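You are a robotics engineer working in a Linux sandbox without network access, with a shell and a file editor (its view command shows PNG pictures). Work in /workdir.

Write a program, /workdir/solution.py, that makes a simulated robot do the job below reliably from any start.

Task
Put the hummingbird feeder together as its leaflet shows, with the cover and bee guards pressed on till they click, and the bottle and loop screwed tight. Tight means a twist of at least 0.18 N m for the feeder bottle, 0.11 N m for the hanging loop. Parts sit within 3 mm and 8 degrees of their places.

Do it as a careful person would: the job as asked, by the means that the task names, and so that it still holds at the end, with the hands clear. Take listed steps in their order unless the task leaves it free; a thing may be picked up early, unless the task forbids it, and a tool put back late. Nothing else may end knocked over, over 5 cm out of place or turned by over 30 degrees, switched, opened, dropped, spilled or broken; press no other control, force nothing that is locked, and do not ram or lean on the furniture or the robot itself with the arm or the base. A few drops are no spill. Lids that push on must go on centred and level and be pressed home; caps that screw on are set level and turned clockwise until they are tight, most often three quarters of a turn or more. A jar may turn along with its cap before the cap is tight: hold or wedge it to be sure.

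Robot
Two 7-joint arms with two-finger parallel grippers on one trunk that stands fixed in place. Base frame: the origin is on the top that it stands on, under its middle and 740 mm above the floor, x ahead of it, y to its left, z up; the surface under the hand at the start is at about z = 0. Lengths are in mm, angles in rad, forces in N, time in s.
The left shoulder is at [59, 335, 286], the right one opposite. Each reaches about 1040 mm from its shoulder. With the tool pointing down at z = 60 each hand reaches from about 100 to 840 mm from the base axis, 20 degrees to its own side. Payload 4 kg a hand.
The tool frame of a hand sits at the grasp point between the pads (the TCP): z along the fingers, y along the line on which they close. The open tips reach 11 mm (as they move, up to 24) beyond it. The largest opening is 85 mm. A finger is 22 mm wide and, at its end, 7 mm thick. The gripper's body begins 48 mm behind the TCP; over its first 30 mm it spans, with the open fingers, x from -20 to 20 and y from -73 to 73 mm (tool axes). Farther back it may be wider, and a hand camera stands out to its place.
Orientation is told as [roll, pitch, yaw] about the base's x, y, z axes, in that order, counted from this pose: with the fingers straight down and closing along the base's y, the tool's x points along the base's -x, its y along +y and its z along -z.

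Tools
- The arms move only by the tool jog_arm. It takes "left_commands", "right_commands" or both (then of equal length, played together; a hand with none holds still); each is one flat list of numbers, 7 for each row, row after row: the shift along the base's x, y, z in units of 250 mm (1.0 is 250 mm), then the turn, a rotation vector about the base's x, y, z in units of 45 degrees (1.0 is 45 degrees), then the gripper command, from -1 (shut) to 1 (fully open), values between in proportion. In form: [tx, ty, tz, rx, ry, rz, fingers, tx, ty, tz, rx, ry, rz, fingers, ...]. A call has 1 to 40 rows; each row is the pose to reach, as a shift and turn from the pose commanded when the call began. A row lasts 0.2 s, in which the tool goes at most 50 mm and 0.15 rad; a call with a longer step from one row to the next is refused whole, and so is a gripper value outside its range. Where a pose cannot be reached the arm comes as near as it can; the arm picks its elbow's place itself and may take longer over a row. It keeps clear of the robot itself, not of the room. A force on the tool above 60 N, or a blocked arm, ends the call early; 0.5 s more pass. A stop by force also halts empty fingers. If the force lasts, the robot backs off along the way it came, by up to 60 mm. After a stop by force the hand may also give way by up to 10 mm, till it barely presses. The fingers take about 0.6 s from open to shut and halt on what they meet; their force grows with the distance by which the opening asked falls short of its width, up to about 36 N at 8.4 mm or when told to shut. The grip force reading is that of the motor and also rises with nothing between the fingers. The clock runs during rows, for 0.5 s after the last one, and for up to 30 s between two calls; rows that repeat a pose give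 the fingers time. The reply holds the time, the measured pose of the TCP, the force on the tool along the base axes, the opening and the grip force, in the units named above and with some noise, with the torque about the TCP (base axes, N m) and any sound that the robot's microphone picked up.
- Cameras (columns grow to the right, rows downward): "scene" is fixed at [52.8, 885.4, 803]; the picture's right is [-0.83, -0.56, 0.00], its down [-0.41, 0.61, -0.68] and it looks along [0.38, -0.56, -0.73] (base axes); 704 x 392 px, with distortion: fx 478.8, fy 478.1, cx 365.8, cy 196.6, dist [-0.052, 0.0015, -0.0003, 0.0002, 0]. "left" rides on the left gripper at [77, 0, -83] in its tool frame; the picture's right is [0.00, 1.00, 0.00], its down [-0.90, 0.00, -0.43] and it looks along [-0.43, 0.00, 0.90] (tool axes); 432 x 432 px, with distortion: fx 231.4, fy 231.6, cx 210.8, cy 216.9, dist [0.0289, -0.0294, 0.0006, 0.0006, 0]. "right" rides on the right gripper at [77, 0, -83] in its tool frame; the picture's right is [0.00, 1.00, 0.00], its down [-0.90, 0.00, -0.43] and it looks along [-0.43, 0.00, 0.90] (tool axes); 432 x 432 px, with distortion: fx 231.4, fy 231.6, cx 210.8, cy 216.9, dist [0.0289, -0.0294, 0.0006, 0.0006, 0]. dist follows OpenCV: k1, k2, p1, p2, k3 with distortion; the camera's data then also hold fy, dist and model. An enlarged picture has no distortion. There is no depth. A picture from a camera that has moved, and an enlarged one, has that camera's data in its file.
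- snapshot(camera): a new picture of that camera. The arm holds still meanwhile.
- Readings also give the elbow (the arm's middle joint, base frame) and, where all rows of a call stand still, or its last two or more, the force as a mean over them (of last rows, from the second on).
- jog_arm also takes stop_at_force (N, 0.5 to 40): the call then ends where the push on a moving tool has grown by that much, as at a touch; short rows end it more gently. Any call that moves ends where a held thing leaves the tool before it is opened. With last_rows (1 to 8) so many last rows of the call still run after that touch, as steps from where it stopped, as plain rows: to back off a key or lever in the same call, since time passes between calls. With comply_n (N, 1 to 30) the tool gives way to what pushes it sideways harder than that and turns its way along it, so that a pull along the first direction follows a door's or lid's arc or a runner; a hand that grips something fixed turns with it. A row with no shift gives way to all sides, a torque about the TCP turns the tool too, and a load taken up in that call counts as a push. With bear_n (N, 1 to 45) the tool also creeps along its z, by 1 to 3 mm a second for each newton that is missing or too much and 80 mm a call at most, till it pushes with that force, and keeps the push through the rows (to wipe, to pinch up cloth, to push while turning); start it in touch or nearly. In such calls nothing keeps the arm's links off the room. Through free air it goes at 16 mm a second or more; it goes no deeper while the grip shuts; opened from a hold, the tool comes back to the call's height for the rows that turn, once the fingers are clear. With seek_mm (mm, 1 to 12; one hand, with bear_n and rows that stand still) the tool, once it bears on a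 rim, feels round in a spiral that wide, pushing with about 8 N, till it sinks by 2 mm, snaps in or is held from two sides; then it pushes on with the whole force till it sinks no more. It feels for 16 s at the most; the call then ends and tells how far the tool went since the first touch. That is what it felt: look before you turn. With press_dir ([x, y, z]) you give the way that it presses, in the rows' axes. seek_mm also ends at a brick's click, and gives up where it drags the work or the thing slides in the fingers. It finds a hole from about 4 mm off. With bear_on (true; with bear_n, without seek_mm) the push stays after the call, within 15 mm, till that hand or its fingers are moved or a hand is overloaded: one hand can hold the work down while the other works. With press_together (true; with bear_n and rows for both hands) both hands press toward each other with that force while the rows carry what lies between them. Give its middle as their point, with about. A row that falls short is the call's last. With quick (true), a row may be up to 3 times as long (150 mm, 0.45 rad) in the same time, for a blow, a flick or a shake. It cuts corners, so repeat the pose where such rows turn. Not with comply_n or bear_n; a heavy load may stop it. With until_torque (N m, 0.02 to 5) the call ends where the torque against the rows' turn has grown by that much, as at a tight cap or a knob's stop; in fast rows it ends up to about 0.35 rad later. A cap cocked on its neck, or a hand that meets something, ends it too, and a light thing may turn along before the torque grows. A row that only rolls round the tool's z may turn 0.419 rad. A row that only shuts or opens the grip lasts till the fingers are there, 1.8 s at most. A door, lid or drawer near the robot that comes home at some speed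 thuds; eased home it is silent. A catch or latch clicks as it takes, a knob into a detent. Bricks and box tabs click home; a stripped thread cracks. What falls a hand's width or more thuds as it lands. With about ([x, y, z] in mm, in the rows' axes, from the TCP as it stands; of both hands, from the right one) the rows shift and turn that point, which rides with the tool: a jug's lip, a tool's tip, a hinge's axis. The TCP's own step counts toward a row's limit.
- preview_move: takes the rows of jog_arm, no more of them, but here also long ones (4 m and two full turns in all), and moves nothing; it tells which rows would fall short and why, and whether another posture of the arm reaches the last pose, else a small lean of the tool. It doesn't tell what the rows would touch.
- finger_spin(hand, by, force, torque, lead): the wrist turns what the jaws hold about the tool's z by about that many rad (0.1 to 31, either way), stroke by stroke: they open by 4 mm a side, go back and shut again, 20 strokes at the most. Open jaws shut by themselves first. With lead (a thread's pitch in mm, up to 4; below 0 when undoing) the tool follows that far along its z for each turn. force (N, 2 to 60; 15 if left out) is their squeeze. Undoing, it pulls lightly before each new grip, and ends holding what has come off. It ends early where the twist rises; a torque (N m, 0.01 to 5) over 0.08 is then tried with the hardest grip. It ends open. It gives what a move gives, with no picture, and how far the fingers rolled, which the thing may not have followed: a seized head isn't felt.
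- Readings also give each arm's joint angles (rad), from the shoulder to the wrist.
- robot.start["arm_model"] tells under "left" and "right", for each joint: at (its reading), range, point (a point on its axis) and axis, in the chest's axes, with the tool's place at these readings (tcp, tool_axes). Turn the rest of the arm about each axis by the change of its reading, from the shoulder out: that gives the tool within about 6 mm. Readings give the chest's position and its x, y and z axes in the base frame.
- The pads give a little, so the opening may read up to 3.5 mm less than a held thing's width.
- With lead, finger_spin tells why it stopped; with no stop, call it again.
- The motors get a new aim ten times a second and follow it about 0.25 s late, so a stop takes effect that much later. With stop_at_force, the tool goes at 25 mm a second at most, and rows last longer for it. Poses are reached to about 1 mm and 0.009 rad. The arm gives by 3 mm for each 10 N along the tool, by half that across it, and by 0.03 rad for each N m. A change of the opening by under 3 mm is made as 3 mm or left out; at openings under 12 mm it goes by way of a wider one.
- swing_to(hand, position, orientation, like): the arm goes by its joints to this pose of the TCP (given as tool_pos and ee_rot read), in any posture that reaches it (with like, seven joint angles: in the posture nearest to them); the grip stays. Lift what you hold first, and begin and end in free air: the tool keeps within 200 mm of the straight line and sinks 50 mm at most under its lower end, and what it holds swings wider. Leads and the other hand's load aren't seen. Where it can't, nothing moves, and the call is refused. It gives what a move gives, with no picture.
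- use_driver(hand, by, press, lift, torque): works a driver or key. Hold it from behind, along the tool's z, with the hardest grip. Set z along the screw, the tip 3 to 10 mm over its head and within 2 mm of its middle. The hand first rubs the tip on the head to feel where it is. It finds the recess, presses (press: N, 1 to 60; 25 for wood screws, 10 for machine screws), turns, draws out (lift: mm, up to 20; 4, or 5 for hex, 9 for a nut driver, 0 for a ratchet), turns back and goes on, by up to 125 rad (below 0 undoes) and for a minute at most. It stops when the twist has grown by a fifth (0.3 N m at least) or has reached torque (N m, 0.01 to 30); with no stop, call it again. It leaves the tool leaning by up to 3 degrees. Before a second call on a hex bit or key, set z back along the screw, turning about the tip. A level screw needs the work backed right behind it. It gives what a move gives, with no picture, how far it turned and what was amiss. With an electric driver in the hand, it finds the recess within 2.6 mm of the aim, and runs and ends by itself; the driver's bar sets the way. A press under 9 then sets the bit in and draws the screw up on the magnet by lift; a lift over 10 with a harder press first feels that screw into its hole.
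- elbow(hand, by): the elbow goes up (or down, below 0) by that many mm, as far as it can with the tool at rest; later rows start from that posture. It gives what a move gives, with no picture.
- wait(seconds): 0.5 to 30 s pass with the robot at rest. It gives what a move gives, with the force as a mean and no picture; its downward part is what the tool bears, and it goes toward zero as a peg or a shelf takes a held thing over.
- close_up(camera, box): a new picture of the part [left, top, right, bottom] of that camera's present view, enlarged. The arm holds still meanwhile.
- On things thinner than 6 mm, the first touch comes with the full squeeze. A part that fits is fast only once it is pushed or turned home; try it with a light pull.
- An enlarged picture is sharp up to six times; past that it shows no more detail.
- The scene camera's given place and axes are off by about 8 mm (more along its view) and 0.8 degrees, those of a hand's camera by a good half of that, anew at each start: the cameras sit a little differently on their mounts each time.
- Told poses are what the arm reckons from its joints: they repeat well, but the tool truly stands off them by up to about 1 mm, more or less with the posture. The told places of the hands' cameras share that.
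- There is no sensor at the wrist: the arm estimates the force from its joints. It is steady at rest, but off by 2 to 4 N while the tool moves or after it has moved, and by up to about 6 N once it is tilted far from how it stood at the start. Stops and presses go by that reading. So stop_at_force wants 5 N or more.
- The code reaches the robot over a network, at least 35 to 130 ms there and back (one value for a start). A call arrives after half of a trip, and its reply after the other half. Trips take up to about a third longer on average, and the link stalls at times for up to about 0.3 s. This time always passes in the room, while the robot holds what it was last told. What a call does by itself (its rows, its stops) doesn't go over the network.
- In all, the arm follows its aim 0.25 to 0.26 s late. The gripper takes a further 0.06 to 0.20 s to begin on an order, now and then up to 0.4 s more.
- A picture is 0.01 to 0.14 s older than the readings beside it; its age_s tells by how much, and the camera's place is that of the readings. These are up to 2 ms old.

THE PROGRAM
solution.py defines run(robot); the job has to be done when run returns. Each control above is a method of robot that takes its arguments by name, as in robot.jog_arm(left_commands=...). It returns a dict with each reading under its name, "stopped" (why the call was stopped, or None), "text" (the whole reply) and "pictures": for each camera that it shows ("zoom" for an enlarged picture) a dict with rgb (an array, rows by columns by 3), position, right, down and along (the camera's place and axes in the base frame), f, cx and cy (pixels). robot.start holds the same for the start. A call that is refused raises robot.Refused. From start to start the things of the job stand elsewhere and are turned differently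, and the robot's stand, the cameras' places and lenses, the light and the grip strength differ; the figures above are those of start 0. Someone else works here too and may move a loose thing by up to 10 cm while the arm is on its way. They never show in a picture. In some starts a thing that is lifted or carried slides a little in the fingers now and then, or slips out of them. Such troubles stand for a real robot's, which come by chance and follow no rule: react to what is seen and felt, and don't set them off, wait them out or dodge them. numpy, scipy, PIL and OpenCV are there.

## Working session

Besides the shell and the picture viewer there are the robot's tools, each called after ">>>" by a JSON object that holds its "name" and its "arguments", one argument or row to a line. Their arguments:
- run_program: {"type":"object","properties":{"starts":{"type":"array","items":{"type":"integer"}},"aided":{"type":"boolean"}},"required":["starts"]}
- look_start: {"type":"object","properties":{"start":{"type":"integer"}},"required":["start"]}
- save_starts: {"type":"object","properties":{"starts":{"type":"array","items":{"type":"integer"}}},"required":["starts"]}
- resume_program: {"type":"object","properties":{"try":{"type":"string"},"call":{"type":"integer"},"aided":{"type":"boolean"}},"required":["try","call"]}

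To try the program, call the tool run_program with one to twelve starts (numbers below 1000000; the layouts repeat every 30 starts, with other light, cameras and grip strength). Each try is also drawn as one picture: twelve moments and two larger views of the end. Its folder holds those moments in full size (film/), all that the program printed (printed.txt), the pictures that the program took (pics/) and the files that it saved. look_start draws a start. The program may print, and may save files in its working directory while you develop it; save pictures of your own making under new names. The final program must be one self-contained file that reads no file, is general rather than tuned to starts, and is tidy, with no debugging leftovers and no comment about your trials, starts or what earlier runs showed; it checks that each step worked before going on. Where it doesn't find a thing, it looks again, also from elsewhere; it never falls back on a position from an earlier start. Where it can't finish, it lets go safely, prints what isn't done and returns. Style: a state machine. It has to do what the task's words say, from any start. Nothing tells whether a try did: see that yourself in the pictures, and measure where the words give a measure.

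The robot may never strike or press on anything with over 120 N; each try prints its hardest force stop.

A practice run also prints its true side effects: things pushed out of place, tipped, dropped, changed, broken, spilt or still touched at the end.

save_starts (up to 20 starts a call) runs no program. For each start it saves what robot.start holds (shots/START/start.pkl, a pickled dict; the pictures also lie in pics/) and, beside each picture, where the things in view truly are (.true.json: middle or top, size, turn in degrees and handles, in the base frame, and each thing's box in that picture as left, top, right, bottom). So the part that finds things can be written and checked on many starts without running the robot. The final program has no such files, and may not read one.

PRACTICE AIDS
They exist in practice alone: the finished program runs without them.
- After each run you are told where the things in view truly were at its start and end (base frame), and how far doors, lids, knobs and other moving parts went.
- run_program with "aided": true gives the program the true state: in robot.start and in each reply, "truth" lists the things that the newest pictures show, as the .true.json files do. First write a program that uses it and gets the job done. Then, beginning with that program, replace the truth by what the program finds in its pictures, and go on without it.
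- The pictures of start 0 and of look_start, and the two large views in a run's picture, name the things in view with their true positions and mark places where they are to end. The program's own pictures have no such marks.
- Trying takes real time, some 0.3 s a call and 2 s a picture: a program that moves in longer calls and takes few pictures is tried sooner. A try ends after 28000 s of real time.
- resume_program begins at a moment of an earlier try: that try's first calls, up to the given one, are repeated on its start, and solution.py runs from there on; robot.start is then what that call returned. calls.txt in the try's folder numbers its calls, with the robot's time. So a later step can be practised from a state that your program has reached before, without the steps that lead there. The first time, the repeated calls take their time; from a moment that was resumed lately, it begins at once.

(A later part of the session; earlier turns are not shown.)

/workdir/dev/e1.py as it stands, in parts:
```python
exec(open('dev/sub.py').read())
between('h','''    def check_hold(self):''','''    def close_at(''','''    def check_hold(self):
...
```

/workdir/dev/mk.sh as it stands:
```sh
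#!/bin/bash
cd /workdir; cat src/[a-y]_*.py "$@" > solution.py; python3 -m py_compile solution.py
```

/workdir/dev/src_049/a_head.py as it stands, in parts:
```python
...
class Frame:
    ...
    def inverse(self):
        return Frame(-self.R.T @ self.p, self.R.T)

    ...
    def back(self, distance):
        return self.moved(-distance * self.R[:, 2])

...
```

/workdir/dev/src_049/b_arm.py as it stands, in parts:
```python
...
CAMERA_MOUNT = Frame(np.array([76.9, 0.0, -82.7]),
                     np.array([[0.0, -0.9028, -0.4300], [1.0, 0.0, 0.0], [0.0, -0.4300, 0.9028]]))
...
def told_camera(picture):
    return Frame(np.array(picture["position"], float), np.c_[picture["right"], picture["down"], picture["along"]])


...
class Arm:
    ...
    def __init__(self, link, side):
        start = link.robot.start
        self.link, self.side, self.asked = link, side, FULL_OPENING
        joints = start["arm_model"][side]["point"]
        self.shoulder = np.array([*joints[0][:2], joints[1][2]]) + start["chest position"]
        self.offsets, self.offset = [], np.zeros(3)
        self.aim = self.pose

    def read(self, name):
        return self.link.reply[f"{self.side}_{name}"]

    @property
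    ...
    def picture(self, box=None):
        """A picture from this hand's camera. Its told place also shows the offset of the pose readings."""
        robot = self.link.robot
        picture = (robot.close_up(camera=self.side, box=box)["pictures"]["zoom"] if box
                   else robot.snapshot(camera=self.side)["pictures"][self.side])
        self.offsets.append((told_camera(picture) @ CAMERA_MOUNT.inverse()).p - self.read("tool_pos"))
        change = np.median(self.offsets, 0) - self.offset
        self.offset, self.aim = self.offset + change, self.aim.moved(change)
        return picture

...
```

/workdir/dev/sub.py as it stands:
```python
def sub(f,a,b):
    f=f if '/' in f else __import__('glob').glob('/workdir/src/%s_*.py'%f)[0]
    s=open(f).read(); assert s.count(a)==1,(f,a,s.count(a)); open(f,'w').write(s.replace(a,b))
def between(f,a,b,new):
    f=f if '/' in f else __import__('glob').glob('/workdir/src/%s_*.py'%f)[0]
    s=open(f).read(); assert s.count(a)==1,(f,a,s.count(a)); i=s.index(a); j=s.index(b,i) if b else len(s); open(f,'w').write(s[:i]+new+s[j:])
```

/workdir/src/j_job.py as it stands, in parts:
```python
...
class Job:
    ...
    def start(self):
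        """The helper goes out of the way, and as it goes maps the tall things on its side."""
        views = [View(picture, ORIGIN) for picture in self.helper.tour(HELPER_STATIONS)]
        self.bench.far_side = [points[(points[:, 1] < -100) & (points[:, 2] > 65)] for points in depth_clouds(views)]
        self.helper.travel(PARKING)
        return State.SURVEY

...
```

```bash
cd /workdir && cat > /tmp/e4.py <<'EOF'
exec(open('dev/sub.py').read())
sub('b', """        self.aim = self.pose

    def read""", """        self.aim = self.pose
        camera = told_camera(start["pictures"][side])    # it may be told to sit ahead of its usual mount
        self.ahead = (camera.p - (self.aim @ CAMERA_MOUNT).p)[2] / camera.R[2, 2]

    def read""")
sub('b', """Its told place also shows the offset of the pose readings.\"\"\"""", """Its told place also shows the level offset of the readings.\"\"\"""")
sub('b', """        self.offsets.append((told_camera(picture) @ CAMERA_MOUNT.inverse()).p - self.read("tool_pos"))
        change = np.median(self.offsets, 0) - self.offset
""", """        picture = {**picture, "position": told_camera(picture).back(self.ahead).p}
        self.offsets.append((told_camera(picture) @ CAMERA_MOUNT.inverse()).p - self.read("tool_pos"))
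        change = np.median(self.offsets, 0) * [1, 1, 0] - self.offset
""")
EOF
python /tmp/e4.py; L=runs/050_start109/log.txt; awk '/== FETCH cover/{c++} c==1' $L | head -42 | cut -c1-190
```

```text
== FETCH cover real 413
  #122 t189 l jog 22  [202.0, 537.4, 148.5] F [1.5, -0.1, 1.3] g 54.1 J [-0.5  0.3  0.5  2.2 -0.1  0.9  0.3]
   reached left [188.8 524.8  41.2] twist -3.34 lean -10 cost 0.3
   fit #123.3 sup 1.00 len 513 reach 8 [186.3 524.2   0. ] moved [0.3 2.2 0. ] yaw 25.5 0.1s
   located cover [186.3 524.2  16.5] yaw 26 up 1.0 T [187.0, 524.0, 17.0] d=[ 0.7 -0.2  0.5] yaw 116.0 tilt 0 z [0.0, 33.0]
  #125 t191 l jog 5  [194.3, 545.5, 148.4] F [1.2, -0.3, 1.1] g 54.1 J [-0.5  0.3  0.6  2.2 -0.2  0.9  0.1]
   reached left [187.6 527.9  41.2] twist -2.91 lean -10 cost 2.3
   fit #126.4 sup 0.98 len 501 reach 8 [186.5 524.    0. ] moved [ 0.2 -0.2  0. ] yaw 25.6 0.1s
   located cover [186.5 524.   16.5] yaw 26 up 1.0 T [187.0, 524.0, 17.0] d=[0.5 0.  0.5] yaw 116.0 tilt 0 z [0.0, 33.0]
  #128 t192 l jog 1  [194.5, 545.5, 148.6] F [1.2, -0.3, 1.3] g 54.1 J [-0.5  0.3  0.6  2.2 -0.2  0.9  0.1]
   reached left [187.8 527.7  41.2] twist -2.91 lean -10 cost 0.3
  #129 t194 l jog 3  [189.7, 534.2, 82.4] F [0.2, 0.0, 1.0] g 54.1 J [-0.6  0.4  0.6  2.3 -0.4  0.7  0.3]
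  #130 t197 l jog 14 st8 [187.2, 526.8, 41.4] F [1.8, 0.4, 2.2] g 54.1 J [-0.7  0.5  0.4  2.4 -0.5  0.5  0.4]
  #131 t199 l jog 3  [187.7, 527.5, 41.3] F [2.2, 1.2, 2.4] g 38.4 J [-0.7  0.5  0.4  2.4 -0.5  0.5  0.4]
== MOUNT cover real 427
  #133 t204 l jog 20  [439.5, 105.6, 110.0] F [2.7, -0.7, -1.0] g 38.4 J [ 0.6  0.6  0.1  1.6 -0.1  1.  -0.2]
   reached left [521.6  84.2  58.4] twist -2.92 lean -10 cost 0.0
   fit #134.5 sup 1.00 len 215 reach 6 [517.9  85.4   0. ] moved [0.2 0.1 0. ] yaw -30.0 0.0s
   feeder [517.9  85.4   0. ] yaw -30.0 T [518.0, 85.0, 12.0] d=[ 0.1 -0.4  0. ] yaw 149.0 tilt 0 z [0.0, 24.0]
   held T [436.0, 107.0, 85.0] d=[ 0.5 -0.  -0.2] yaw 30.0 tilt 0 z [68.0, 102.0]
  #135 t205 l jog 4  [522.6, 83.8, 69.4] F [0.9, 0.0, 0.8] g 38.4 J [ 0.5  0.9  0.1  1.3 -0.1  1.1 -0.1]
  #136 t208 l jog 8 st6 [522.7, 83.6, 64.1] F [0.6, 0.4, 1.8] g 38.4 J [ 0.5  0.9  0.1  1.3 -0.1  1.1 -0.1] STOP8
     foot [519.   85.   22.8]
  #137 t209 l jog 3  [523.0, 83.0, 69.0] F [1.9, 0.4, -1.6] g 38.4 J [ 0.5  0.9  0.1  1.3 -0.1  1.1 -0.1]
  #138 t211 l jog 8 st6 [523.6, 82.8, 64.2] F [0.0, 1.3, 0.2] g 38.4 J [ 0.5  0.9  0.1  1.3 -0.1  1.1 -0.1] STOP7
     foot [519.5  84.3  22.9]
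  #139 t212 l jog 3  [523.8, 84.9, 69.5] F [0.5, 1.0, -1.5] g 38.4 J [ 0.5  0.9  0.1  1.3 -0.1  1.1 -0.1]
  #140 t214 l jog 8 st6 [524.1, 84.8, 64.3] F [-0.9, 1.7, 0.0] g 38.4 J [ 0.5  0.9  0.1  1.3 -0.1  1.1 -0.1] STOP6
     foot [520.   86.3  23. ]
  #141 t215 l jog 3  [522.2, 85.4, 68.7] F [0.7, 0.5, -1.3] g 38.4 J [ 0.5  0.9  0.1  1.3 -0.1  1.1 -0.1]
  #142 t217 l jog 8 st6 [521.9, 85.7, 64.0] F [0.0, 0.1, 0.4] g 38.4 J [ 0.5  0.9  0.1  1.3 -0.1  1.1 -0.1] STOP7
     foot [517.9  87.2  22.7]
  #143 t218 l jog 3  [521.0, 84.7, 69.4] F [0.8, 0.4, -0.7] g 38.4 J [ 0.5  0.9  0.1  1.3 -0.1  1.1 -0.1]
  #144 t220 l jog 8 st6 [520.8, 84.2, 64.2] F [0.4, 1.4, 1.6] g 38.4 J [ 0.5  0.9  0.1  1.3 -0.1  1.1 -0.1] STOP8
     foot [516.7  85.7  22.9]
  #145 t222 l jog 3  [520.3, 83.3, 69.1] F [0.0, 0.4, 0.4] g 38.4 J [ 0.5  0.9  0.1  1.3 -0.1  1.1 -0.1]
  #146 t224 l jog 8 st6 [520.3, 83.4, 64.0] F [1.3, -0.2, 1.7] g 38.4 J [ 0.5  0.9  0.1  1.3 -0.1  1.1 -0.1] STOP7
     foot [516.3  84.9  22.7]
  #147 t225 l jog 3  [522.0, 82.7, 69.1] F [1.3, 0.3, -1.4] g 38.4 J [ 0.5  0.9  0.1  1.3 -0.1  1.1 -0.1]
  #148 t227 l jog 8 st6 [521.8, 82.7, 64.1] F [0.8, 0.8, 0.5] g 38.4 J [ 0.5  0.9  0.1  1.3 -0.1  1.1 -0.1] STOP8
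     foot [517.8  84.2  22.8]
  #149 t228 l jog 3  [523.5, 81.8, 69.3] F [1.6, 0.2, -2.7] g 38.4 J [ 0.5  0.9  0.1  1.3 -0.1  1.1 -0.1]
```

```bash
cd /workdir && L=runs/050_start109/log.txt; grep -n "foot\|== \|feeder \[\|held T\|>>" $L | awk -F: '$1>140' | cut -d: -f2- | awk '/cover is in place/{exit} {print}' | sed 's/ *foot //' | cut -c1-130 | awk '/^\[/{printf "%s",$0; next} {print "\n"$0}' | grep -v '^$' | head -50; echo; for r in runs/04[67]_* runs/050_*; do awk '/== MOUNT cover/{c=1;s=""} c&&/foot/{n++; gsub(/[][]/," "); s=s" "$4} /== PRESS|== RECOVER/{if(c){print FILENAME, s; c=0}}' $r/log.txt; done | cut -c6-100
```

```text
   feeder [517.9  85.4   0. ] yaw -30.0 T [518.0, 85.0, 12.0] d=[ 0.1 -0.4  0. ] yaw 149.0 tilt 0 z [0.0, 24.0]
   held T [436.0, 107.0, 85.0] d=[ 0.5 -0.  -0.2] yaw 30.0 tilt 0 z [68.0, 102.0]
[519.   85.   22.8][519.5  84.3  22.9][520.   86.3  23. ][517.9  87.2  22.7][516.7  85.7  22.9][516.3  84.9  22.7][517.8  84.2  22.8][520.2  82.4  23. ][520.4  83.7  22.8][520.6  85.3  22.7][520.8  87.   22.7][519.6  88.2  22.8][517.9  88.6  22.8][516.6  87.5  22.6][515.7  87.1  22.8][514.8  85.2  22.7][515.6  83.5  22.7][516.5  82.6  22.7][517.5  82.9  22.8]
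>> mount: the cover does not go into its place
== RECOVER cover real 537
[196.2 574.4   4.4]
== CHOOSE cover real 558
== FETCH cover real 558
== MOUNT cover real 568
   feeder [518.4  82.8   0. ] yaw -30.0 T [518.0, 82.0, 12.0] d=[-0.4 -0.8  0. ] yaw 147.0 tilt 0 z [0.0, 24.0]
   held T [436.0, 107.0, 86.0] d=[ 0.4 -0.1  0.2] yaw 30.0 tilt 0 z [69.0, 103.0]
[519.4  82.6  24.5][519.5  81.8  24.3][519.5  83.8  24.5][518.   84.   24.5][516.9  83.8  24.4][517.1  82.6  24.4][518.4  80.7  24.4][520.4  79.8  24.3][521.5  81.6  24.4][521.4  83.5  24.4][520.9  84.4  24.4][519.6  84.9  24.2][518.8  85.8  24.3][516.7  85.5  24.2][515.5  84.1  24. ][515.2  82.6  24.5][516.4  80.7  24.7][516.9  80.   24.7][519.9  79.5  24.4]
>> mount: the cover does not go into its place
== RECOVER cover real 675
[196.2 574.7  11. ]
== CHOOSE cover real 693
== FETCH cover real 693
== MOUNT cover real 701
>> mount: the cover has slipped out of the fingers
== RECOVER cover real 705
== SURVEY cover real 708
== CHOOSE cover real 769
== FETCH cover real 769
== MOUNT cover real 798
   feeder [519.1  80.2   0. ] yaw -30.0 T [519.0, 80.0, 12.0] d=[-0.1 -0.2  0. ] yaw 145.0 tilt 0 z [0.0, 24.0]
   held T [436.0, 104.0, 85.0] d=[ 0.3 -0.4 -0.3] yaw 30.0 tilt 0 z [68.0, 102.0]
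[519.8  80.3  18.8]
== PRESS cover real 813
   feeder [518.7  79.9   0. ] yaw -59.6 T [520.0, 80.0, 35.0] d=[1.3 0.1 1.5] yaw 30.0 tilt 0 z [18.0, 51.0]
>> the cover has clicked
== CONFIRM cover real 828
   feeder [519.9  79.7   0. ] yaw -60.0 T [520.0, 79.0, 34.0] d=[ 0.1 -0.7  0.5] yaw 30.0 tilt 0 z [17.0, 50.0]

046_start10/log.txt  18.3
046_start16/log.txt  18.2
046_start2/log.txt  18.3
046_start20/log.txt  17.9
046_start29/log.txt  18.2
046_start4/log.txt  18.1
046_start5/log.txt  18.4
046_start6/log.txt  18.3
046_start7/log.txt  18.2
046_start9/log.txt  18.2
047_start41/log.txt  18.1
047_start42/log.txt  18.1
047_start43/log.txt  18.
047_start44/log.txt  18.1
047_start45/log.txt  18.4
047_start47/log.txt  18.3
047_start49/log.txt  18.2
047_start53/log.txt  18.6
047_start54/log.txt  18.3
047_start55/log.txt  18.6
050_start102/log.txt  17.8
050_start109/log.txt  22.8 22.9 23. 22.7 22.9 22.7 22.8 23. 22.8 22.7 22.7 22.8 22.8 22.6 22.8 
050_start109/log.txt  24.5 24.3 24.5 24.5 24.4 24.4 24.4 24.3 24.4 24.4 24.4 24.2 24.3 24.2 24.
050_start109/log.txt 
050_start109/log.txt  18.8
050_start60/log.txt  18.3
050_start61/log.txt  18.3
050_start63/log.txt  18.
050_start65/log.txt  18.1
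050_start68/log.txt 
050_start68/log.txt  18.
050_start71/log.txt  17.9
```

```bash
cd /workdir && for r in 60 68; do grep -v " fit " runs/050_start$r/log.txt | grep -m1 -B9 -A6 "did not get a good hold of the bee" | cut -c1-200; echo; done; for r in runs/050_start6* runs/050_start71; do grep -h -A9 "located bee guard.* up \(-1\|-0\|0\.\)" $r/log.txt | grep -A1 " st8 " | grep -v " st8 " | grep -o " g [0-9.]*" | tr -d '\n'; echo; done
```

```text
   reached left [356.1  45.9  29.9] twist -3.16 lean -0 cost 0.0
   located bee guard [357.   47.2   7.2] yaw 3 up 0.1 T [356.0, 48.0, 7.0] d=[-1.   0.8 -0.2] yaw 89.0 tilt 85 z [-4.0, 18.0]
  #557 t851 l jog 12  [412.7, 50.0, 66.6] F [-2.4, 1.8, 0.9] g 36.9 J [ 0.2  1.2 -0.5  1.1  0.   1.6 -0.7]
   reached left [372.5  48.   26.8] twist -2.35 lean -45 cost 0.0
  #558 t852 l jog 2  [402.2, 50.4, 56.4] F [-1.3, 2.6, 0.0] g 36.9 J [ 0.2  1.2 -0.5  1.1  0.   1.6 -0.7]
  #559 t856 l jog 15 st8 [372.5, 49.4, 26.3] F [-0.8, 1.2, 1.8] g 36.9 J [ 0.2  1.2 -0.5  1.2  0.1  1.4 -0.7]
  #560 t857 l jog 3  [373.1, 48.3, 26.6] F [0.0, 1.2, 2.2] g 0.0 J [ 0.2  1.2 -0.5  1.2  0.1  1.4 -0.7]
  #561 t859 l jog 3  [373.1, 48.3, 26.6] F [0.0, 1.3, 2.2] g 36.9 J [ 0.2  1.2 -0.5  1.2  0.1  1.4 -0.7]
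  #562 t860 l jog 3  [407.9, 50.5, 62.5] F [-3.5, 2.6, 0.7] g 36.9 J [ 0.2  1.2 -0.5  1.1  0.   1.6 -0.7]
>> fetch: the fingers did not get a good hold of the bee guard
== RECOVER bee guard real 1192
== CHOOSE bee guard real 1192
== FETCH bee guard real 1192
  #564 t863 l jog 9  [453.8, 6.2, 87.4] F [0.0, 2.3, 0.2] g 30.7 J [ 0.4  0.8 -0.4  1.6  0.4  0.9 -1. ]
   reached left [453.7   5.3  29.9] twist -2.45 lean -0 cost 0.0
   located bee guard [451.9   2.9   7.2] yaw 108 up 0.1 T [451.0, 3.0, 7.0] d=[-0.9  0.1 -0.2] yaw -72.0 tilt 85 z [-1.0, 15.0]

   reached left [292.5  78.1  89.2] twist -1.27 lean -0 cost 16.0
   located bee guard [294.5  76.    7.2] yaw 58 up 0.1 T [293.0, 76.0, 7.0] d=[-1.5 -0.  -0.2] yaw -34.0 tilt 85 z [-4.0, 18.0]
  #471 t722 l jog 8  [319.5, 118.5, 73.0] F [4.0, -1.9, 0.6] g 36.9 J [-0.1  0.7 -0.3  2.1 -0.7  0.7 -0.6]
   reached left [301.9  88.1  27.8] twist -1.34 lean -38 cost 0.3
  #472 t723 l jog 2  [314.2, 110.1, 61.0] F [2.5, -1.6, -0.5] g 36.9 J [-0.1  0.7 -0.3  2.2 -0.7  0.7 -0.6]
  #473 t726 l jog 14 st8 [300.8, 88.9, 28.1] F [2.1, -1.5, 0.0] g 36.9 J [-0.   0.8 -0.4  2.2 -0.8  0.5 -0.5]
  #474 t727 l jog 3  [301.8, 88.6, 28.1] F [3.0, -2.0, 0.6] g 0.0 J [-0.   0.8 -0.4  2.2 -0.8  0.5 -0.5] stopped in row 2 (left hand): the held thing left the tool; the commanded pose is now the measu
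  #475 t729 l jog 3  [301.8, 88.6, 28.1] F [2.9, -2.0, 0.6] g 36.9 J [-0.   0.8 -0.4  2.2 -0.8  0.5 -0.5]
  #476 t730 l jog 3  [317.5, 114.8, 67.8] F [2.4, -2.2, 0.3] g 36.9 J [-0.1  0.7 -0.3  2.2 -0.7  0.7 -0.6]
>> fetch: the fingers did not get a good hold of the bee guard
== RECOVER bee guard real 1076
== CHOOSE bee guard real 1076
== FETCH bee guard real 1076
  #478 t733 l jog 13  [263.1, 243.9, 86.8] F [0.4, -2.7, 0.8] g 30.8 J [ 0.2  0.4 -0.2  2.4  0.1  0.6 -0.2]
   reached left [254.1 246.9  29.7] twist -3.00 lean -10 cost 2.3
   located bee guard [250.7 247.6   7. ] yaw -0 up 1.0 T [250.0, 248.0, 7.0] d=[-0.7  0.4  0. ] yaw 101.0 tilt 0 z [0.0, 14.0]

 g 14.9 g 14.9 g 14.9 g 13.3 g 12.7 g 14.9 g 14.9 g 14.9 g 0.0 g 14.9 g 14.9 g 14.9 g 14.9 g 14.9
 g 13.2 g 14.7 g 14.7 g 14.7 g 14.7 g 14.7 g 14.7 g 14.7 g 14.7 g 14.7 g 14.7 g 15.3 g 14.7
 g 14.8 g 14.8 g 14.8 g 14.8 g 14.8 g 14.0 g 13.2 g 14.8
 g 14.8 g 14.8 g 12.8 g 14.8 g 13.2 g 14.8 g 14.8 g 14.8 g 14.8 g 14.8 g 13.2 g 14.8
 g 14.8 g 14.4 g 14.8 g 12.9 g 0.0 g 14.8 g 14.8 g 13.7 g 14.8 g 14.8 g 14.8
 g 14.7 g 14.7 g 14.7 g 14.7 g 14.7 g 14.7 g 14.7 g 13.3 g 13.3 g 14.7 g 14.7 g 14.7
```

```bash
cd /workdir && dev/mk.sh && wc -l solution.py && awk 'length>120' solution.py | head; ls /tmp/lint.py && python /tmp/lint.py | head -30; grep -n "ahead" src/*.py | head -20
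```

```text
2107 solution.py
        """What the hand has to keep clear of at a part. The map swells things; after each failure it counts for less."""
/tmp/lint.py
once __matmul__ 84
once __len__ 868
once survey 1753
once choose 1774
once clear_way 1800
once fetch 1805
once lay_basin 1817
once press 1846
once screw 1866
once confirm 1914
once recover 1927
once finish 1939
attr set()
method Job survey
method Job choose
method Job clear_way
method Job fetch
method Job lay_basin
method Job mount
method Job press
method Job screw
method Job tighten
method Job confirm
method Job recover
method Job finish
41 [False, True, True] True --------------------- geometry
122 [False, True, True] True ---------------------- the arm
373 [False, True, True] True --------------------- pictures
474 [False, True, True] True -------------------- the parts
661 [False, True, True] True ---- finding things from above
src/b_arm.py:77:        camera = told_camera(start["pictures"][side])    # it may be told to sit ahead of its usual mount
src/b_arm.py:78:        self.ahead = (camera.p - (self.aim @ CAMERA_MOUNT).p)[2] / camera.R[2, 2]
src/b_arm.py:97:        picture = {**picture, "position": told_camera(picture).back(self.ahead).p}
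src/g_bench.py:118:        ahead = points[:, 0] > 170 + 0.4 * np.maximum(0, 100 - points[:, 1])
src/g_bench.py:119:        keep = (margin > radius) & (reach > 275) & (reach < 580) & ahead
```

```bash
cd /workdir && wc -l src/* && cat src/a_head.py src/b_arm.py
```

```text
   121 src/a_head.py
   251 src/b_arm.py
   101 src/c_view.py
   187 src/d_parts.py
   195 src/e_overview.py
   175 src/f_fit.py
   188 src/g_bench.py
   298 src/h_hand.py
   154 src/i_eye.py
   437 src/j_job.py
  2107 total
"""Puts the hummingbird feeder together in the order of its leaflet.

The left hand does the work, guided by its own camera. The right hand holds the feeder
against turning while the bottle and the loop are tightened, and measures their twist.
Lengths are in mm, angles in rad, forces in N.
"""
import functools
import heapq
import itertools
import math
from contextlib import suppress
from dataclasses import dataclass
from enum import Enum, auto

import cv2
import numpy as np
from scipy import ndimage, optimize
from scipy.spatial.transform import Rotation

PI, TAU = math.pi, math.tau
UP = np.array([0.0, 0.0, 1.0])
NO_COLUMNS = np.empty((0, 4))    # things are mapped as upright columns: x, y, radius, top


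class Trouble(Exception):
    """A step did not work as planned; it may be tried again."""


class Lost(Trouble):
    """A part is not where it was last seen."""


class Blocked(Trouble):
    """The map shows no way for the hand."""


class Bumped(Lost):
    """The hand has met something that is not on the map."""


# --------------------------------------------------------------------------- geometry

def wrap(angle, period=TAU):
    return (angle + period / 2) % period - period / 2


def norm(v):
    return float(np.linalg.norm(v))


def heading(angle):
    return np.array([math.cos(angle), math.sin(angle), 0.0])


def turn_z(a):
    c, s = math.cos(a), math.sin(a)
    return np.array([[c, -s, 0], [s, c, 0], [0, 0, 1.0]])


def turn_y(a):
    c, s = math.cos(a), math.sin(a)
    return np.array([[c, 0, s], [0, 1.0, 0], [-s, 0, c]])


def rotation(vector):
    return Rotation.from_rotvec(vector).as_matrix()


def rotation_vector(matrix):
    return Rotation.from_matrix(matrix).as_rotvec()


def circle(radius, z, count=72):
    a = np.arange(count) * TAU / count
    return np.c_[radius * np.cos(a), radius * np.sin(a), np.full(count, float(z))]


@dataclass
class Frame:
    """A place and three axes (the columns of R)."""
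    p: np.ndarray
    R: np.ndarray

    def __matmul__(self, other):
        return Frame(self.p + self.R @ other.p, self.R @ other.R)

    def inverse(self):
        return Frame(-self.R.T @ self.p, self.R.T)

    def apply(self, points):
        return self.p + np.asarray(points, float) @ self.R.T

    def moved(self, shift):
        return Frame(self.p + shift, self.R)

    def back(self, distance):
        return self.moved(-distance * self.R[:, 2])

    @property
    def yaw(self):
        return math.atan2(-self.R[0, 1], self.R[1, 1])

    @property
    def lean(self):
        """For a tool: how far it is tipped about its closing line; above 0 its camera goes up."""
        z = turn_z(-self.yaw) @ self.R[:, 2]
        return math.atan2(-z[0], -z[2])


ORIGIN = Frame(np.zeros(3), np.eye(3))
FINGERS_DOWN = np.diag([-1.0, 1.0, -1.0])


def tool_pose(p, yaw, lean=0.0):
    return Frame(np.array(p, float), turn_z(yaw) @ turn_y(lean) @ FINGERS_DOWN)


def upright(p, yaw=0.0):
    return Frame(np.array(p, float), turn_z(yaw))


# --------------------------------------------------------------------------- the arm

UPPER_ARM, FOREARM, WRIST_TO_TCP = 421.0, 314.0, 310.0
FOREARM_ROLL, WRIST_BEND, TOOL_ROLL = 4, 5, 6    # their places among the joint angles
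FULL_OPENING = 85.0
ROW_SHIFT, ROW_TURN, MAX_ROWS = 45.0, 0.14, 40
CAMERA_MOUNT = Frame(np.array([76.9, 0.0, -82.7]),
                     np.array([[0.0, -0.9028, -0.4300], [1.0, 0.0, 0.0], [0.0, -0.4300, 0.9028]]))


def tip_reach(gap):
    """How far the fingertips stand beyond the TCP at this opening."""
    return math.sqrt(57.14 ** 2 - (gap / 2 - 4.9) ** 2) - 32.65


@functools.lru_cache
def hand_balls(gap):
    """Balls (x, y, z, radius) in the tool frame that cover the hand."""
    tip, half = tip_reach(gap), gap / 2
    balls = [(0, 0, -70, 23), (-46, 0, -92, 20), (82, 0, -94, 21), (55, 0, -110, 12),
             (55, -28, -140, 22), (55, 28, -140, 22)]
    balls += [(0, 0, -z, 43 if z < 220 else 52) for z in range(112, 330, 35)]
    for side in (-1, 1):
        balls += [(x, side * (half + 4), tip - 4, 4) for x in (-7, 0, 7)]
        balls += [(x, side * (half + 5), tip - z, 6) for x in (-5.5, 5.5) for z in (12, 22, 31)]
        balls += [(0, side * (half + 15), tip - 46, 17), (0, side * (0.6 * half + 32), tip / 2 - 58, 19),
                  (0, side * (0.2 * half + 46), -76, 19), (0, side * (0.5 * half + 10), tip / 2 - 52, 18)]
    return np.array(balls, float)


def hand_pieces(gap):
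    """Convex pieces in the tool frame that cover what the hand's camera sees of the hand."""
    tip, half = tip_reach(gap), gap / 2

    def block(*levels):
        return np.array([(x, y, z) for wide, inner, outer, z in levels for x in (-wide, wide) for y in (inner, outer)])

    finger = [block((12, half - 0.5, half + 8.5, tip + 1), (12, half - 0.5, half + 11, tip - 38)),
              block((15, half - 1, half + 20, tip - 34), (21, 0.3 * half - 3, 0.4 * half + 58, -62))]
    body = block((22, -45, 45, -47), (40, -45, 45, -75))
    return [piece * [1, side, 1] for piece in finger for side in (-1, 1)] + [body]


def line(start, goal, step=ROW_SHIFT, turn_step=ROW_TURN):
    """Poses on the straight way from start (left out) to goal."""
    shift, turn = goal.p - start.p, rotation_vector(goal.R @ start.R.T)
    n = max(1, math.ceil(max(norm(shift) / step, norm(turn) / turn_step)))
    return [Frame(start.p + shift * k / n, rotation(turn * k / n) @ start.R) for k in range(1, n + 1)]


def told_camera(picture):
    return Frame(np.array(picture["position"], float), np.c_[picture["right"], picture["down"], picture["along"]])


class Link:
    """The robot, its latest readings and the number of clicks heard so far."""

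    def __init__(self, robot):
        self.robot, self.reply, self.clicks = robot, robot.start, 0

    def act(self, control, **arguments):
        self.reply = getattr(self.robot, control)(**arguments)
        self.clicks += any(text.startswith("heard") and ("snap" in text or "click" in text)
                           for text in self.reply["text"].splitlines())


class Arm:
    """One arm: readings, rows of motion and what it can reach."""

    def __init__(self, link, side):
        start = link.robot.start
        self.link, self.side, self.asked = link, side, FULL_OPENING
        joints = start["arm_model"][side]["point"]
        self.shoulder = np.array([*joints[0][:2], joints[1][2]]) + start["chest position"]
        self.offsets, self.offset = [], np.zeros(3)
        self.aim = self.pose
        camera = told_camera(start["pictures"][side])    # it may be told to sit ahead of its usual mount
        self.ahead = (camera.p - (self.aim @ CAMERA_MOUNT).p)[2] / camera.R[2, 2]

    def read(self, name):
        return self.link.reply[f"{self.side}_{name}"]

    @property
    def pose(self):
        turn = Rotation.from_euler("xyz", self.read("ee_rot")).as_matrix()
        return Frame(self.offset + self.read("tool_pos"), turn @ FINGERS_DOWN)

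    @property
    def gap(self):
        return self.read("finger_gap")

    def picture(self, box=None):
        """A picture from this hand's camera. Its told place also shows the level offset of the readings."""
        robot = self.link.robot
        picture = (robot.close_up(camera=self.side, box=box)["pictures"]["zoom"] if box
                   else robot.snapshot(camera=self.side)["pictures"][self.side])
        picture = {**picture, "position": told_camera(picture).back(self.ahead).p}
        self.offsets.append((told_camera(picture) @ CAMERA_MOUNT.inverse()).p - self.read("tool_pos"))
        change = np.median(self.offsets, 0) * [1, 1, 0] - self.offset
        self.offset, self.aim = self.offset + change, self.aim.moved(change)
        return picture

    def rows(self, path):
        grip = min(1.0, max(-1.0, 2 * self.asked / FULL_OPENING - 1))
        flat, last = [], np.zeros(3)
        for pose in path:
            turn = rotation_vector(pose.R @ self.aim.R.T)
            last = turn * (1 - TAU / norm(turn)) if norm(turn - last) > PI else turn
            flat += [*((pose.p - self.aim.p) / 250), *(last / (PI / 4)), grip]
        return {f"{self.side}_commands": [float(v) for v in flat]}

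    def reckon(self, goal):
        """Rows count from the commanded pose. Small misses are mostly scatter; large ones show where it lies."""
        pose = self.pose
        shift, turn = pose.p - goal.p, rotation_vector(pose.R @ goal.R.T)
        self.aim = Frame(goal.p + shift * np.where(np.abs(shift) > 0.9, 1.0, 0.25),
                         rotation(turn * np.where(np.abs(turn) > 0.009, 1.0, 0.25)) @ goal.R)
        return norm(shift)

    def follow(self, path, **options):
        """Runs the poses as rows; tells why the robot stopped early, or None."""
        for first in range(0, len(path), MAX_ROWS):
            part = path[first:first + MAX_ROWS]
            self.link.act("jog_arm", **self.rows(part), **options)
            miss = self.reckon(part[-1])
            if self.link.reply["stopped"] or miss > 25:
                return self.link.reply["stopped"] or "fell short"
        return None

    def go(self, goal):
        return self.follow(line(self.aim, goal) + [goal])

    def feel(self, goal, force=7.0, step=3.0):
        """Goes slowly toward the goal; tells whether it was stopped on the way."""
        return self.follow(line(self.aim, goal, step), stop_at_force=force) is not None

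    def rise(self, by):
        return self.go(self.aim.moved(UP * by))

    def fingers(self, gap):
        self.asked = gap
        self.follow([self.aim] * 3)
        return self.gap

    def reaches(self, path):
        """Asks the robot whether it can follow the path."""
        stride = math.ceil(len(path) / MAX_ROWS)
        return "short" not in self.link.robot.preview_move(**self.rows(path[::-1][::stride][::-1]))["text"]

    def raise_elbow(self):
        """Turns the elbow back up when it has drifted to a side."""
        wrist = self.pose.back(WRIST_TO_TCP).p - self.shoulder
        side = np.cross(UP, wrist)
        if abs((self.read("elbow") - self.shoulder) @ side) > 130 * norm(side):
            self.link.act("elbow", hand=self.side, by=300)
            self.reckon(self.aim)

    def climb(self, z, distance):
        """Goes up to that height, and there to that distance from the shoulder with the fingers straight down."""
        start = self.polar_now()
        self.follow(self.arc([start, np.r_[start[:2], max(start[2], min(z, start[2] + 120)), start[3:]],
                              np.array([min(start[0], distance), start[1], z, start[3], 0.0])]))

    def turn_joint(self, joint, to):
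        """Turns one joint of the wrist alone, to that reading."""
        start, joints = self.aim, self.read("joint angles")
        wrist, z = start.back(WRIST_TO_TCP).p, start.R[:, 2]
        forearm = wrist - self.read("elbow")
        axis = {FOREARM_ROLL: forearm, WRIST_BEND: np.cross(forearm, z) * joints[WRIST_BEND], TOOL_ROLL: z}[joint]
        turn = axis * (to - joints[joint]) / norm(axis)
        shares = np.linspace(0, 1, 2 + int(norm(turn) / ROW_TURN))
        self.follow([Frame(wrist, rotation(turn * share) @ start.R).back(-WRIST_TO_TCP) for share in [*shares[1:], 1]])

    def unflip(self):
        """Steep leans can leave the wrist flipped over, which costs it its roll. Turns it back, high in the air."""
        joints = self.read("joint angles")
        if joints[WRIST_BEND] > 0 or abs(joints[FOREARM_ROLL]) < PI / 2:
            return
        self.climb(420, 380)
        easy = self.from_polar([*self.polar_now()[:3], -PI, 0])
        for joint, to in (WRIST_BEND, -0.6), (TOOL_ROLL, 0), (FOREARM_ROLL, 0), (WRIST_BEND, 1.2):
            self.turn_joint(joint, to)
        self.go(easy)

    def tour(self, stations):
        """A wide picture from each of these polar poses."""
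        pictures, self.asked = [], FULL_OPENING
        self.climb(stations[0][2], 540)
        for station in stations:
            self.unflip()
            self.follow(self.arc([self.polar_now(), np.array(station)]))
            self.raise_elbow()
            pictures.append(self.picture())
        return pictures

    def polar(self, pose):
        """Distance and bearing from the shoulder, height, yaw against that bearing, lean."""
        x, y, _ = pose.p - self.shoulder
        bearing = math.atan2(y, x)
        return np.array([math.hypot(x, y), bearing, pose.p[2], (pose.yaw - bearing) % TAU - TAU, pose.lean])

    def polar_now(self):
        """The present polar pose, its yaw on the side of the wrist's dead zone that the wrist is on."""
        now, roll = self.polar(self.aim), self.read("joint angles")[TOOL_ROLL] * np.sign(self.shoulder[1])
        if roll < -1.0 and now[3] < -1.5 * PI:
            now[3] += TAU
        if roll > 1.0 and now[3] > -0.5 * PI:
            now[3] -= TAU
        return now

    def from_polar(self, polar):
        distance, bearing, z, twist, lean = polar
        x, y, _ = self.shoulder + distance * heading(bearing)
        return tool_pose([x, y, z], bearing + twist, lean)

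    def arc(self, corners, step=ROW_SHIFT):
        """A path round the shoulder through polar poses, with a halt at each."""
        path = []
        for a, b in zip(corners, corners[1:]):
            d = np.abs(b - a)
            length = math.hypot(d[0], d[1] * max(a[0], b[0]), d[2])
            turn = math.hypot(b[1] + b[3] - a[1] - a[3], d[4])
            if length > 0.5 or turn > 0.005:
                n = math.ceil(max(length / step, turn / ROW_TURN))
                path += [self.from_polar(a + (b - a) * k / n) for k in [*range(1, n + 1), n]]
        return path or [self.from_polar(corners[-1])]

    def strain(self, pose):
        """0 for an easy pose, more toward the joints' ends, infinite out of reach."""
        wrist = pose.back(WRIST_TO_TCP).p - self.shoulder
        span = norm(wrist)
        if not 252 < span < 722:
            return math.inf
        bearing = math.atan2(wrist[1], wrist[0])
        rise = math.asin(wrist[2] / span) + math.acos(
            (UPPER_ARM ** 2 + span ** 2 - FOREARM ** 2) / (2 * UPPER_ARM * span))
        forearm = (wrist - UPPER_ARM * (math.cos(rise) * heading(bearing) + math.sin(rise) * UP)) / FOREARM
        bend = math.acos(min(1.0, forearm @ pose.R[:, 2]))
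        side = heading(bearing + PI / 2)
        hinge = np.cross(forearm, pose.R[:, 2]) + 0.1 * side
        hinge /= norm(hinge)
        swing = math.acos(np.clip(hinge @ side, -1, 1))
        roll = math.acos(np.clip(-hinge @ pose.R[:, 1], -1, 1))
        twist = abs(self.polar(pose)[3] + PI)
        if bend > 1.95:
            return math.inf
        over = [(285 - span) / 40, (span - 680) / 40, (bend - 1.6) / 0.3, (swing - 1.3) / 0.8,
                (roll - 2.4) / 0.5, (twist - 2.4) / 0.6]
        return sum(max(0.0, v) ** 2 for v in over)
```

```bash
cd /workdir && cat src/g_bench.py
```

```text
# --------------------------------------------------------------------------- what stands where

MAP_LOW, MAP_HIGH = (-60, -450), (800, 800)
FAR_SIDE = -300      # to the right of this the working hand hardly reaches
WALL_HEIGHT = 124    # higher than the body of any part
ROBOT_COLUMNS = np.array([[60, 335, 48, 340], [60, -335, 48, 340],    # the shoulders, and the trunk's foot and mast
                          [0, 0, 56, 60], [38, 0, 44, 115], [-22, 0, 34, 500], [-85, 0, 48, 600]], float)


class Feeder:
    """The parts that are together so far, each with its place in the feeder's frame."""

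    def __init__(self):
        self.frame, self.places, self.turn_known = None, [], True

    def count(self, kind):
        return sum(other is kind for other, _ in self.places)

    def open_places(self, kind):
        """Where a part of this kind is still to go."""
        points = circle(PORT_CIRCLE, kind.seat, 4) if kind.count > 1 else [UP * kind.seat]
        return [upright(point) for point in points
                if not any(other is kind and norm(place.p - point) < 1 for other, place in self.places)]

    def parts(self):
        return [Part(kind, self.frame @ place) for kind, place in self.places]

    def shape(self, *shown):
        """Its pieces. Only those of the kinds named show their edges; the others just hide what is behind them."""
        pieces = []
        for kind, place in self.places:
            if kind in shown:
                pieces += [(cue, place.apply(points)) for cue, points in kind.shape]
            elif kind is FLOWER:
                pieces.append((None, place.apply(lathe((16, 0), (16, 10)))))
            elif kind is not BASIN:
                pieces += [(None, place.apply(points)) for cue, points in kind.shape if cue != "hole"]
        return pieces


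class Bench:
    """The loose parts, the feeder, the other things and the bare table top."""

    def __init__(self):
        self.parts, self.feeder, self.site = [], Feeder(), None
        self.room = self.sure_room = ROBOT_COLUMNS    # with and without the specks that may be errors of depth
        self.far_side = []                            # clouds of points from the helper's camera
        self.mistakes, self.margins = [], None

    def loose(self, kind):
        return [part for part in self.parts if part.kind is kind]

    def columns(self, without=None, feeder=True):
        parts = [part for part in self.parts if part is not without] + (self.feeder.parts() if feeder else [])
        return np.vstack([self.room] + [part.columns() for part in parts])

    def columns_round(self, part):
        """What the hand has to keep clear of at a part. The map swells things; after each failure it counts for less."""
        columns = self.columns(part, feeder=part in self.parts)
        room = columns[:len(self.room)]
        room[distances(room, part.columns()) < 45, 3] -= 8 * min(part.troubles, 3) * part.sure
        return columns[columns[:, 3] > 0]

    def read(self, views, gains, clouds):
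        """Makes the map anew from wide views and the points that they show in depth."""
        overview = Overview(views, gains, MAP_LOW, MAP_HIGH, ROBOT_COLUMNS[:1])
        self.follow_feeder(overview)
        together, before, self.parts = self.feeder.parts(), self.parts, []
        tall, thick = (room_columns(clouds, together, least) for least in (1, 5))
        walls = thick[(thick[:, 3] > WALL_HEIGHT) & (distances(thick, ROBOT_COLUMNS) > 35)]

        def doubts(hit):
            return len(same_as(hit, self.mistakes)), not same_as(hit, before), hit.middle[1] < FAR_SIDE

        for kind in KINDS:
            wanted = kind.count - self.feeder.count(kind)
            hits = sorted((hit for hit in overview.find(kind) if not behind(hit, walls)), key=doubts) if wanted else []
            self.parts += [hit for hit in hits if plausible(hit, self.parts + together, tall)][:wanted]
        for part in self.parts:
            for old in same_as(part, before):
                part.troubles, part.sure = old.troubles, old.sure
        self.room, self.sure_room = (self.room_from(clouds + self.far_side, least) for least in (1, 5))
        self.margins = overview.table_margins(self.parts + together)

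    def room_from(self, clouds, least):
        """The columns of the robot and of the other things. Any within the feeder are errors of depth."""
        together = self.feeder.parts()
        columns = room_columns(clouds, self.parts + together, least)
        if together:
            columns = columns[distances(columns, np.vstack([part.columns() for part in together])) > 0]
        return np.vstack([ROBOT_COLUMNS, columns])

    def follow_feeder(self, overview):
        """Finds the feeder by its widest part, in case it has been moved."""
        feeder = self.feeder
        kind = next((kind for kind in (PERCH, COVER, BASIN) if feeder.count(kind)), None)
        for hit in overview.find(kind, kind.seat)[:1] if kind else []:
            if 8 < norm(hit.frame.p - feeder.frame.p) < 150:
                feeder.frame, feeder.turn_known = upright(hit.frame.p, feeder.frame.yaw), False
                self.site = hit.frame.p

    def forget_specks(self):
        """Keeps only the sure columns of the room; tells whether that changes anything."""
        changed, self.room = len(self.room) > len(self.sure_room), self.sure_room
        return changed

    def spots(self, shoulder, radius, step):
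        """Points with that much table round them, where the hand can work from straight above.

        Gives them with their distances from the shoulder and from the end of the bare table.
        """
        x, y = np.mgrid[MAP_LOW[0]:MAP_HIGH[0]:step, MAP_LOW[1]:MAP_HIGH[1]:step]
        points = np.c_[x.ravel(), y.ravel(), np.zeros(x.size)]
        cols, rows = ((points[:, :2] - MAP_LOW) / CELL).astype(int).T
        reach, margin = np.hypot(*(points - shoulder)[:, :2].T), self.margins[rows, cols]
        ahead = points[:, 0] > 170 + 0.4 * np.maximum(0, 100 - points[:, 1])
        keep = (margin > radius) & (reach > 275) & (reach < 580) & ahead
        return points[keep], reach[keep], margin[keep]

    def free_spots(self, shoulder, part, radius):
        """Places (cost, point) to lay a part aside: clear of the site and the other things, and far from the edge."""
        points, reach, margin = self.spots(shoulder, max(radius + 12, 35), 16)
        room = np.minimum(distances(points, self.columns(part)), np.hypot(*(points - self.site)[:, :2].T) - 90) - radius
        costs = (((reach - 380) / 200) ** 2 + np.maximum(0, 45 - room) / 15
                 + np.maximum(0, 90 + 0.7 * part.kind.height - margin) / 45
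                 + np.hypot(*(points - part.frame.p)[:, :2].T) / 400)
        order = [k for k in np.argsort(costs) if room[k] > 8]
        return [(costs[k], points[k]) for k in order[:150]]

    def site_cost(self, points, part):
        """What it costs to build at these points on account of a loose part: 1 or more to lay it aside."""
        gap = distances(points, part.columns())
        if part.kind is BASIN:
            return np.zeros(len(points))
        if part.kind in (COVER, PERCH):
            return np.where(gap < 66, math.inf, np.maximum(0, 80 - gap) / 30)
        return np.where(gap < (100 if part.kind in (BOTTLE, LOOP) else 86), {BOTTLE: 5, LOOP: 2}.get(part.kind, 1), 0)

    def choose_site(self, shoulder, other_shoulder):
        """Where to build: easy for both arms, with as few parts to lay aside as may be."""
        points, reach, margin = self.spots(shoulder, 62, 8)
        room = np.minimum(distances(points, self.sure_room), distances(points, self.room) + 40)
        tall = distances(points, self.sure_room[self.sure_room[:, 3] > 90])
        across = np.hypot(*(points - other_shoulder)[:, :2].T)
        costs = (((reach - 410) / 130) ** 2 + (np.maximum(0, 590 - across) / 80) ** 2
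                 + (np.maximum(0, across - 780) / 80) ** 2 + (np.maximum(0, 140 - room) / 25) ** 2
                 + (np.maximum(0, 175 - tall) / 25) ** 2 + np.maximum(0, 170 - margin) / 60
                 + sum(self.site_cost(points, part) for part in self.parts))
        costs[(reach < 320) | (room < 100)] = math.inf
        if not np.isfinite(costs).any():
            raise Lost("there is no room to build the feeder")
        self.site = points[costs.argmin()]

    def in_the_way(self, part):
        """The parts to lay aside first: those on the site of the basin, and those that crowd a troublesome part."""
        return [other for other in self.parts if other is not part and (
            part.kind is BASIN and self.site_cost(self.site[None], other)[0] >= 1
            or part.troubles > other.troubles + 1 and gap_between(part, other) < 35)]


def distances(points, columns):
    """For each point, how far the nearest column stands from it."""
    return np.array([(np.hypot(*(columns[:, :2] - point[:2]).T) - columns[:, 2]).min(initial=999) for point in points])


def gap_between(part, other):
    own = part.columns()
    return (distances(own, other.columns()) - own[:, 2]).min()


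def same_as(part, others):
    return [other for other in others if other.kind is part.kind and norm(other.middle - part.middle) < 20]


def behind(part, walls):
    """Whether something tall stands between a likely part and the working shoulder: it is then a picture on that."""
    way = np.linspace([*part.middle[:2], 0], [*ROBOT_COLUMNS[0, :2], 0], 40)
    return np.sum(distances(walls, way) < 35) > 8


def plausible(part, others, tall):
    """Whether a likely part lies on the table in a place that nothing else takes."""
    own, overhang = part.columns(), 16 if part.kind is BOTTLE else 6
    over = tall[tall[:, 3] > own[:, 3].max() + 30]
    crowded = np.sum(distances(over, own) < 6) > 2 + part.kind.radius / 4
    return not crowded and all(gap_between(part, other) > -overhang for other in others)
```

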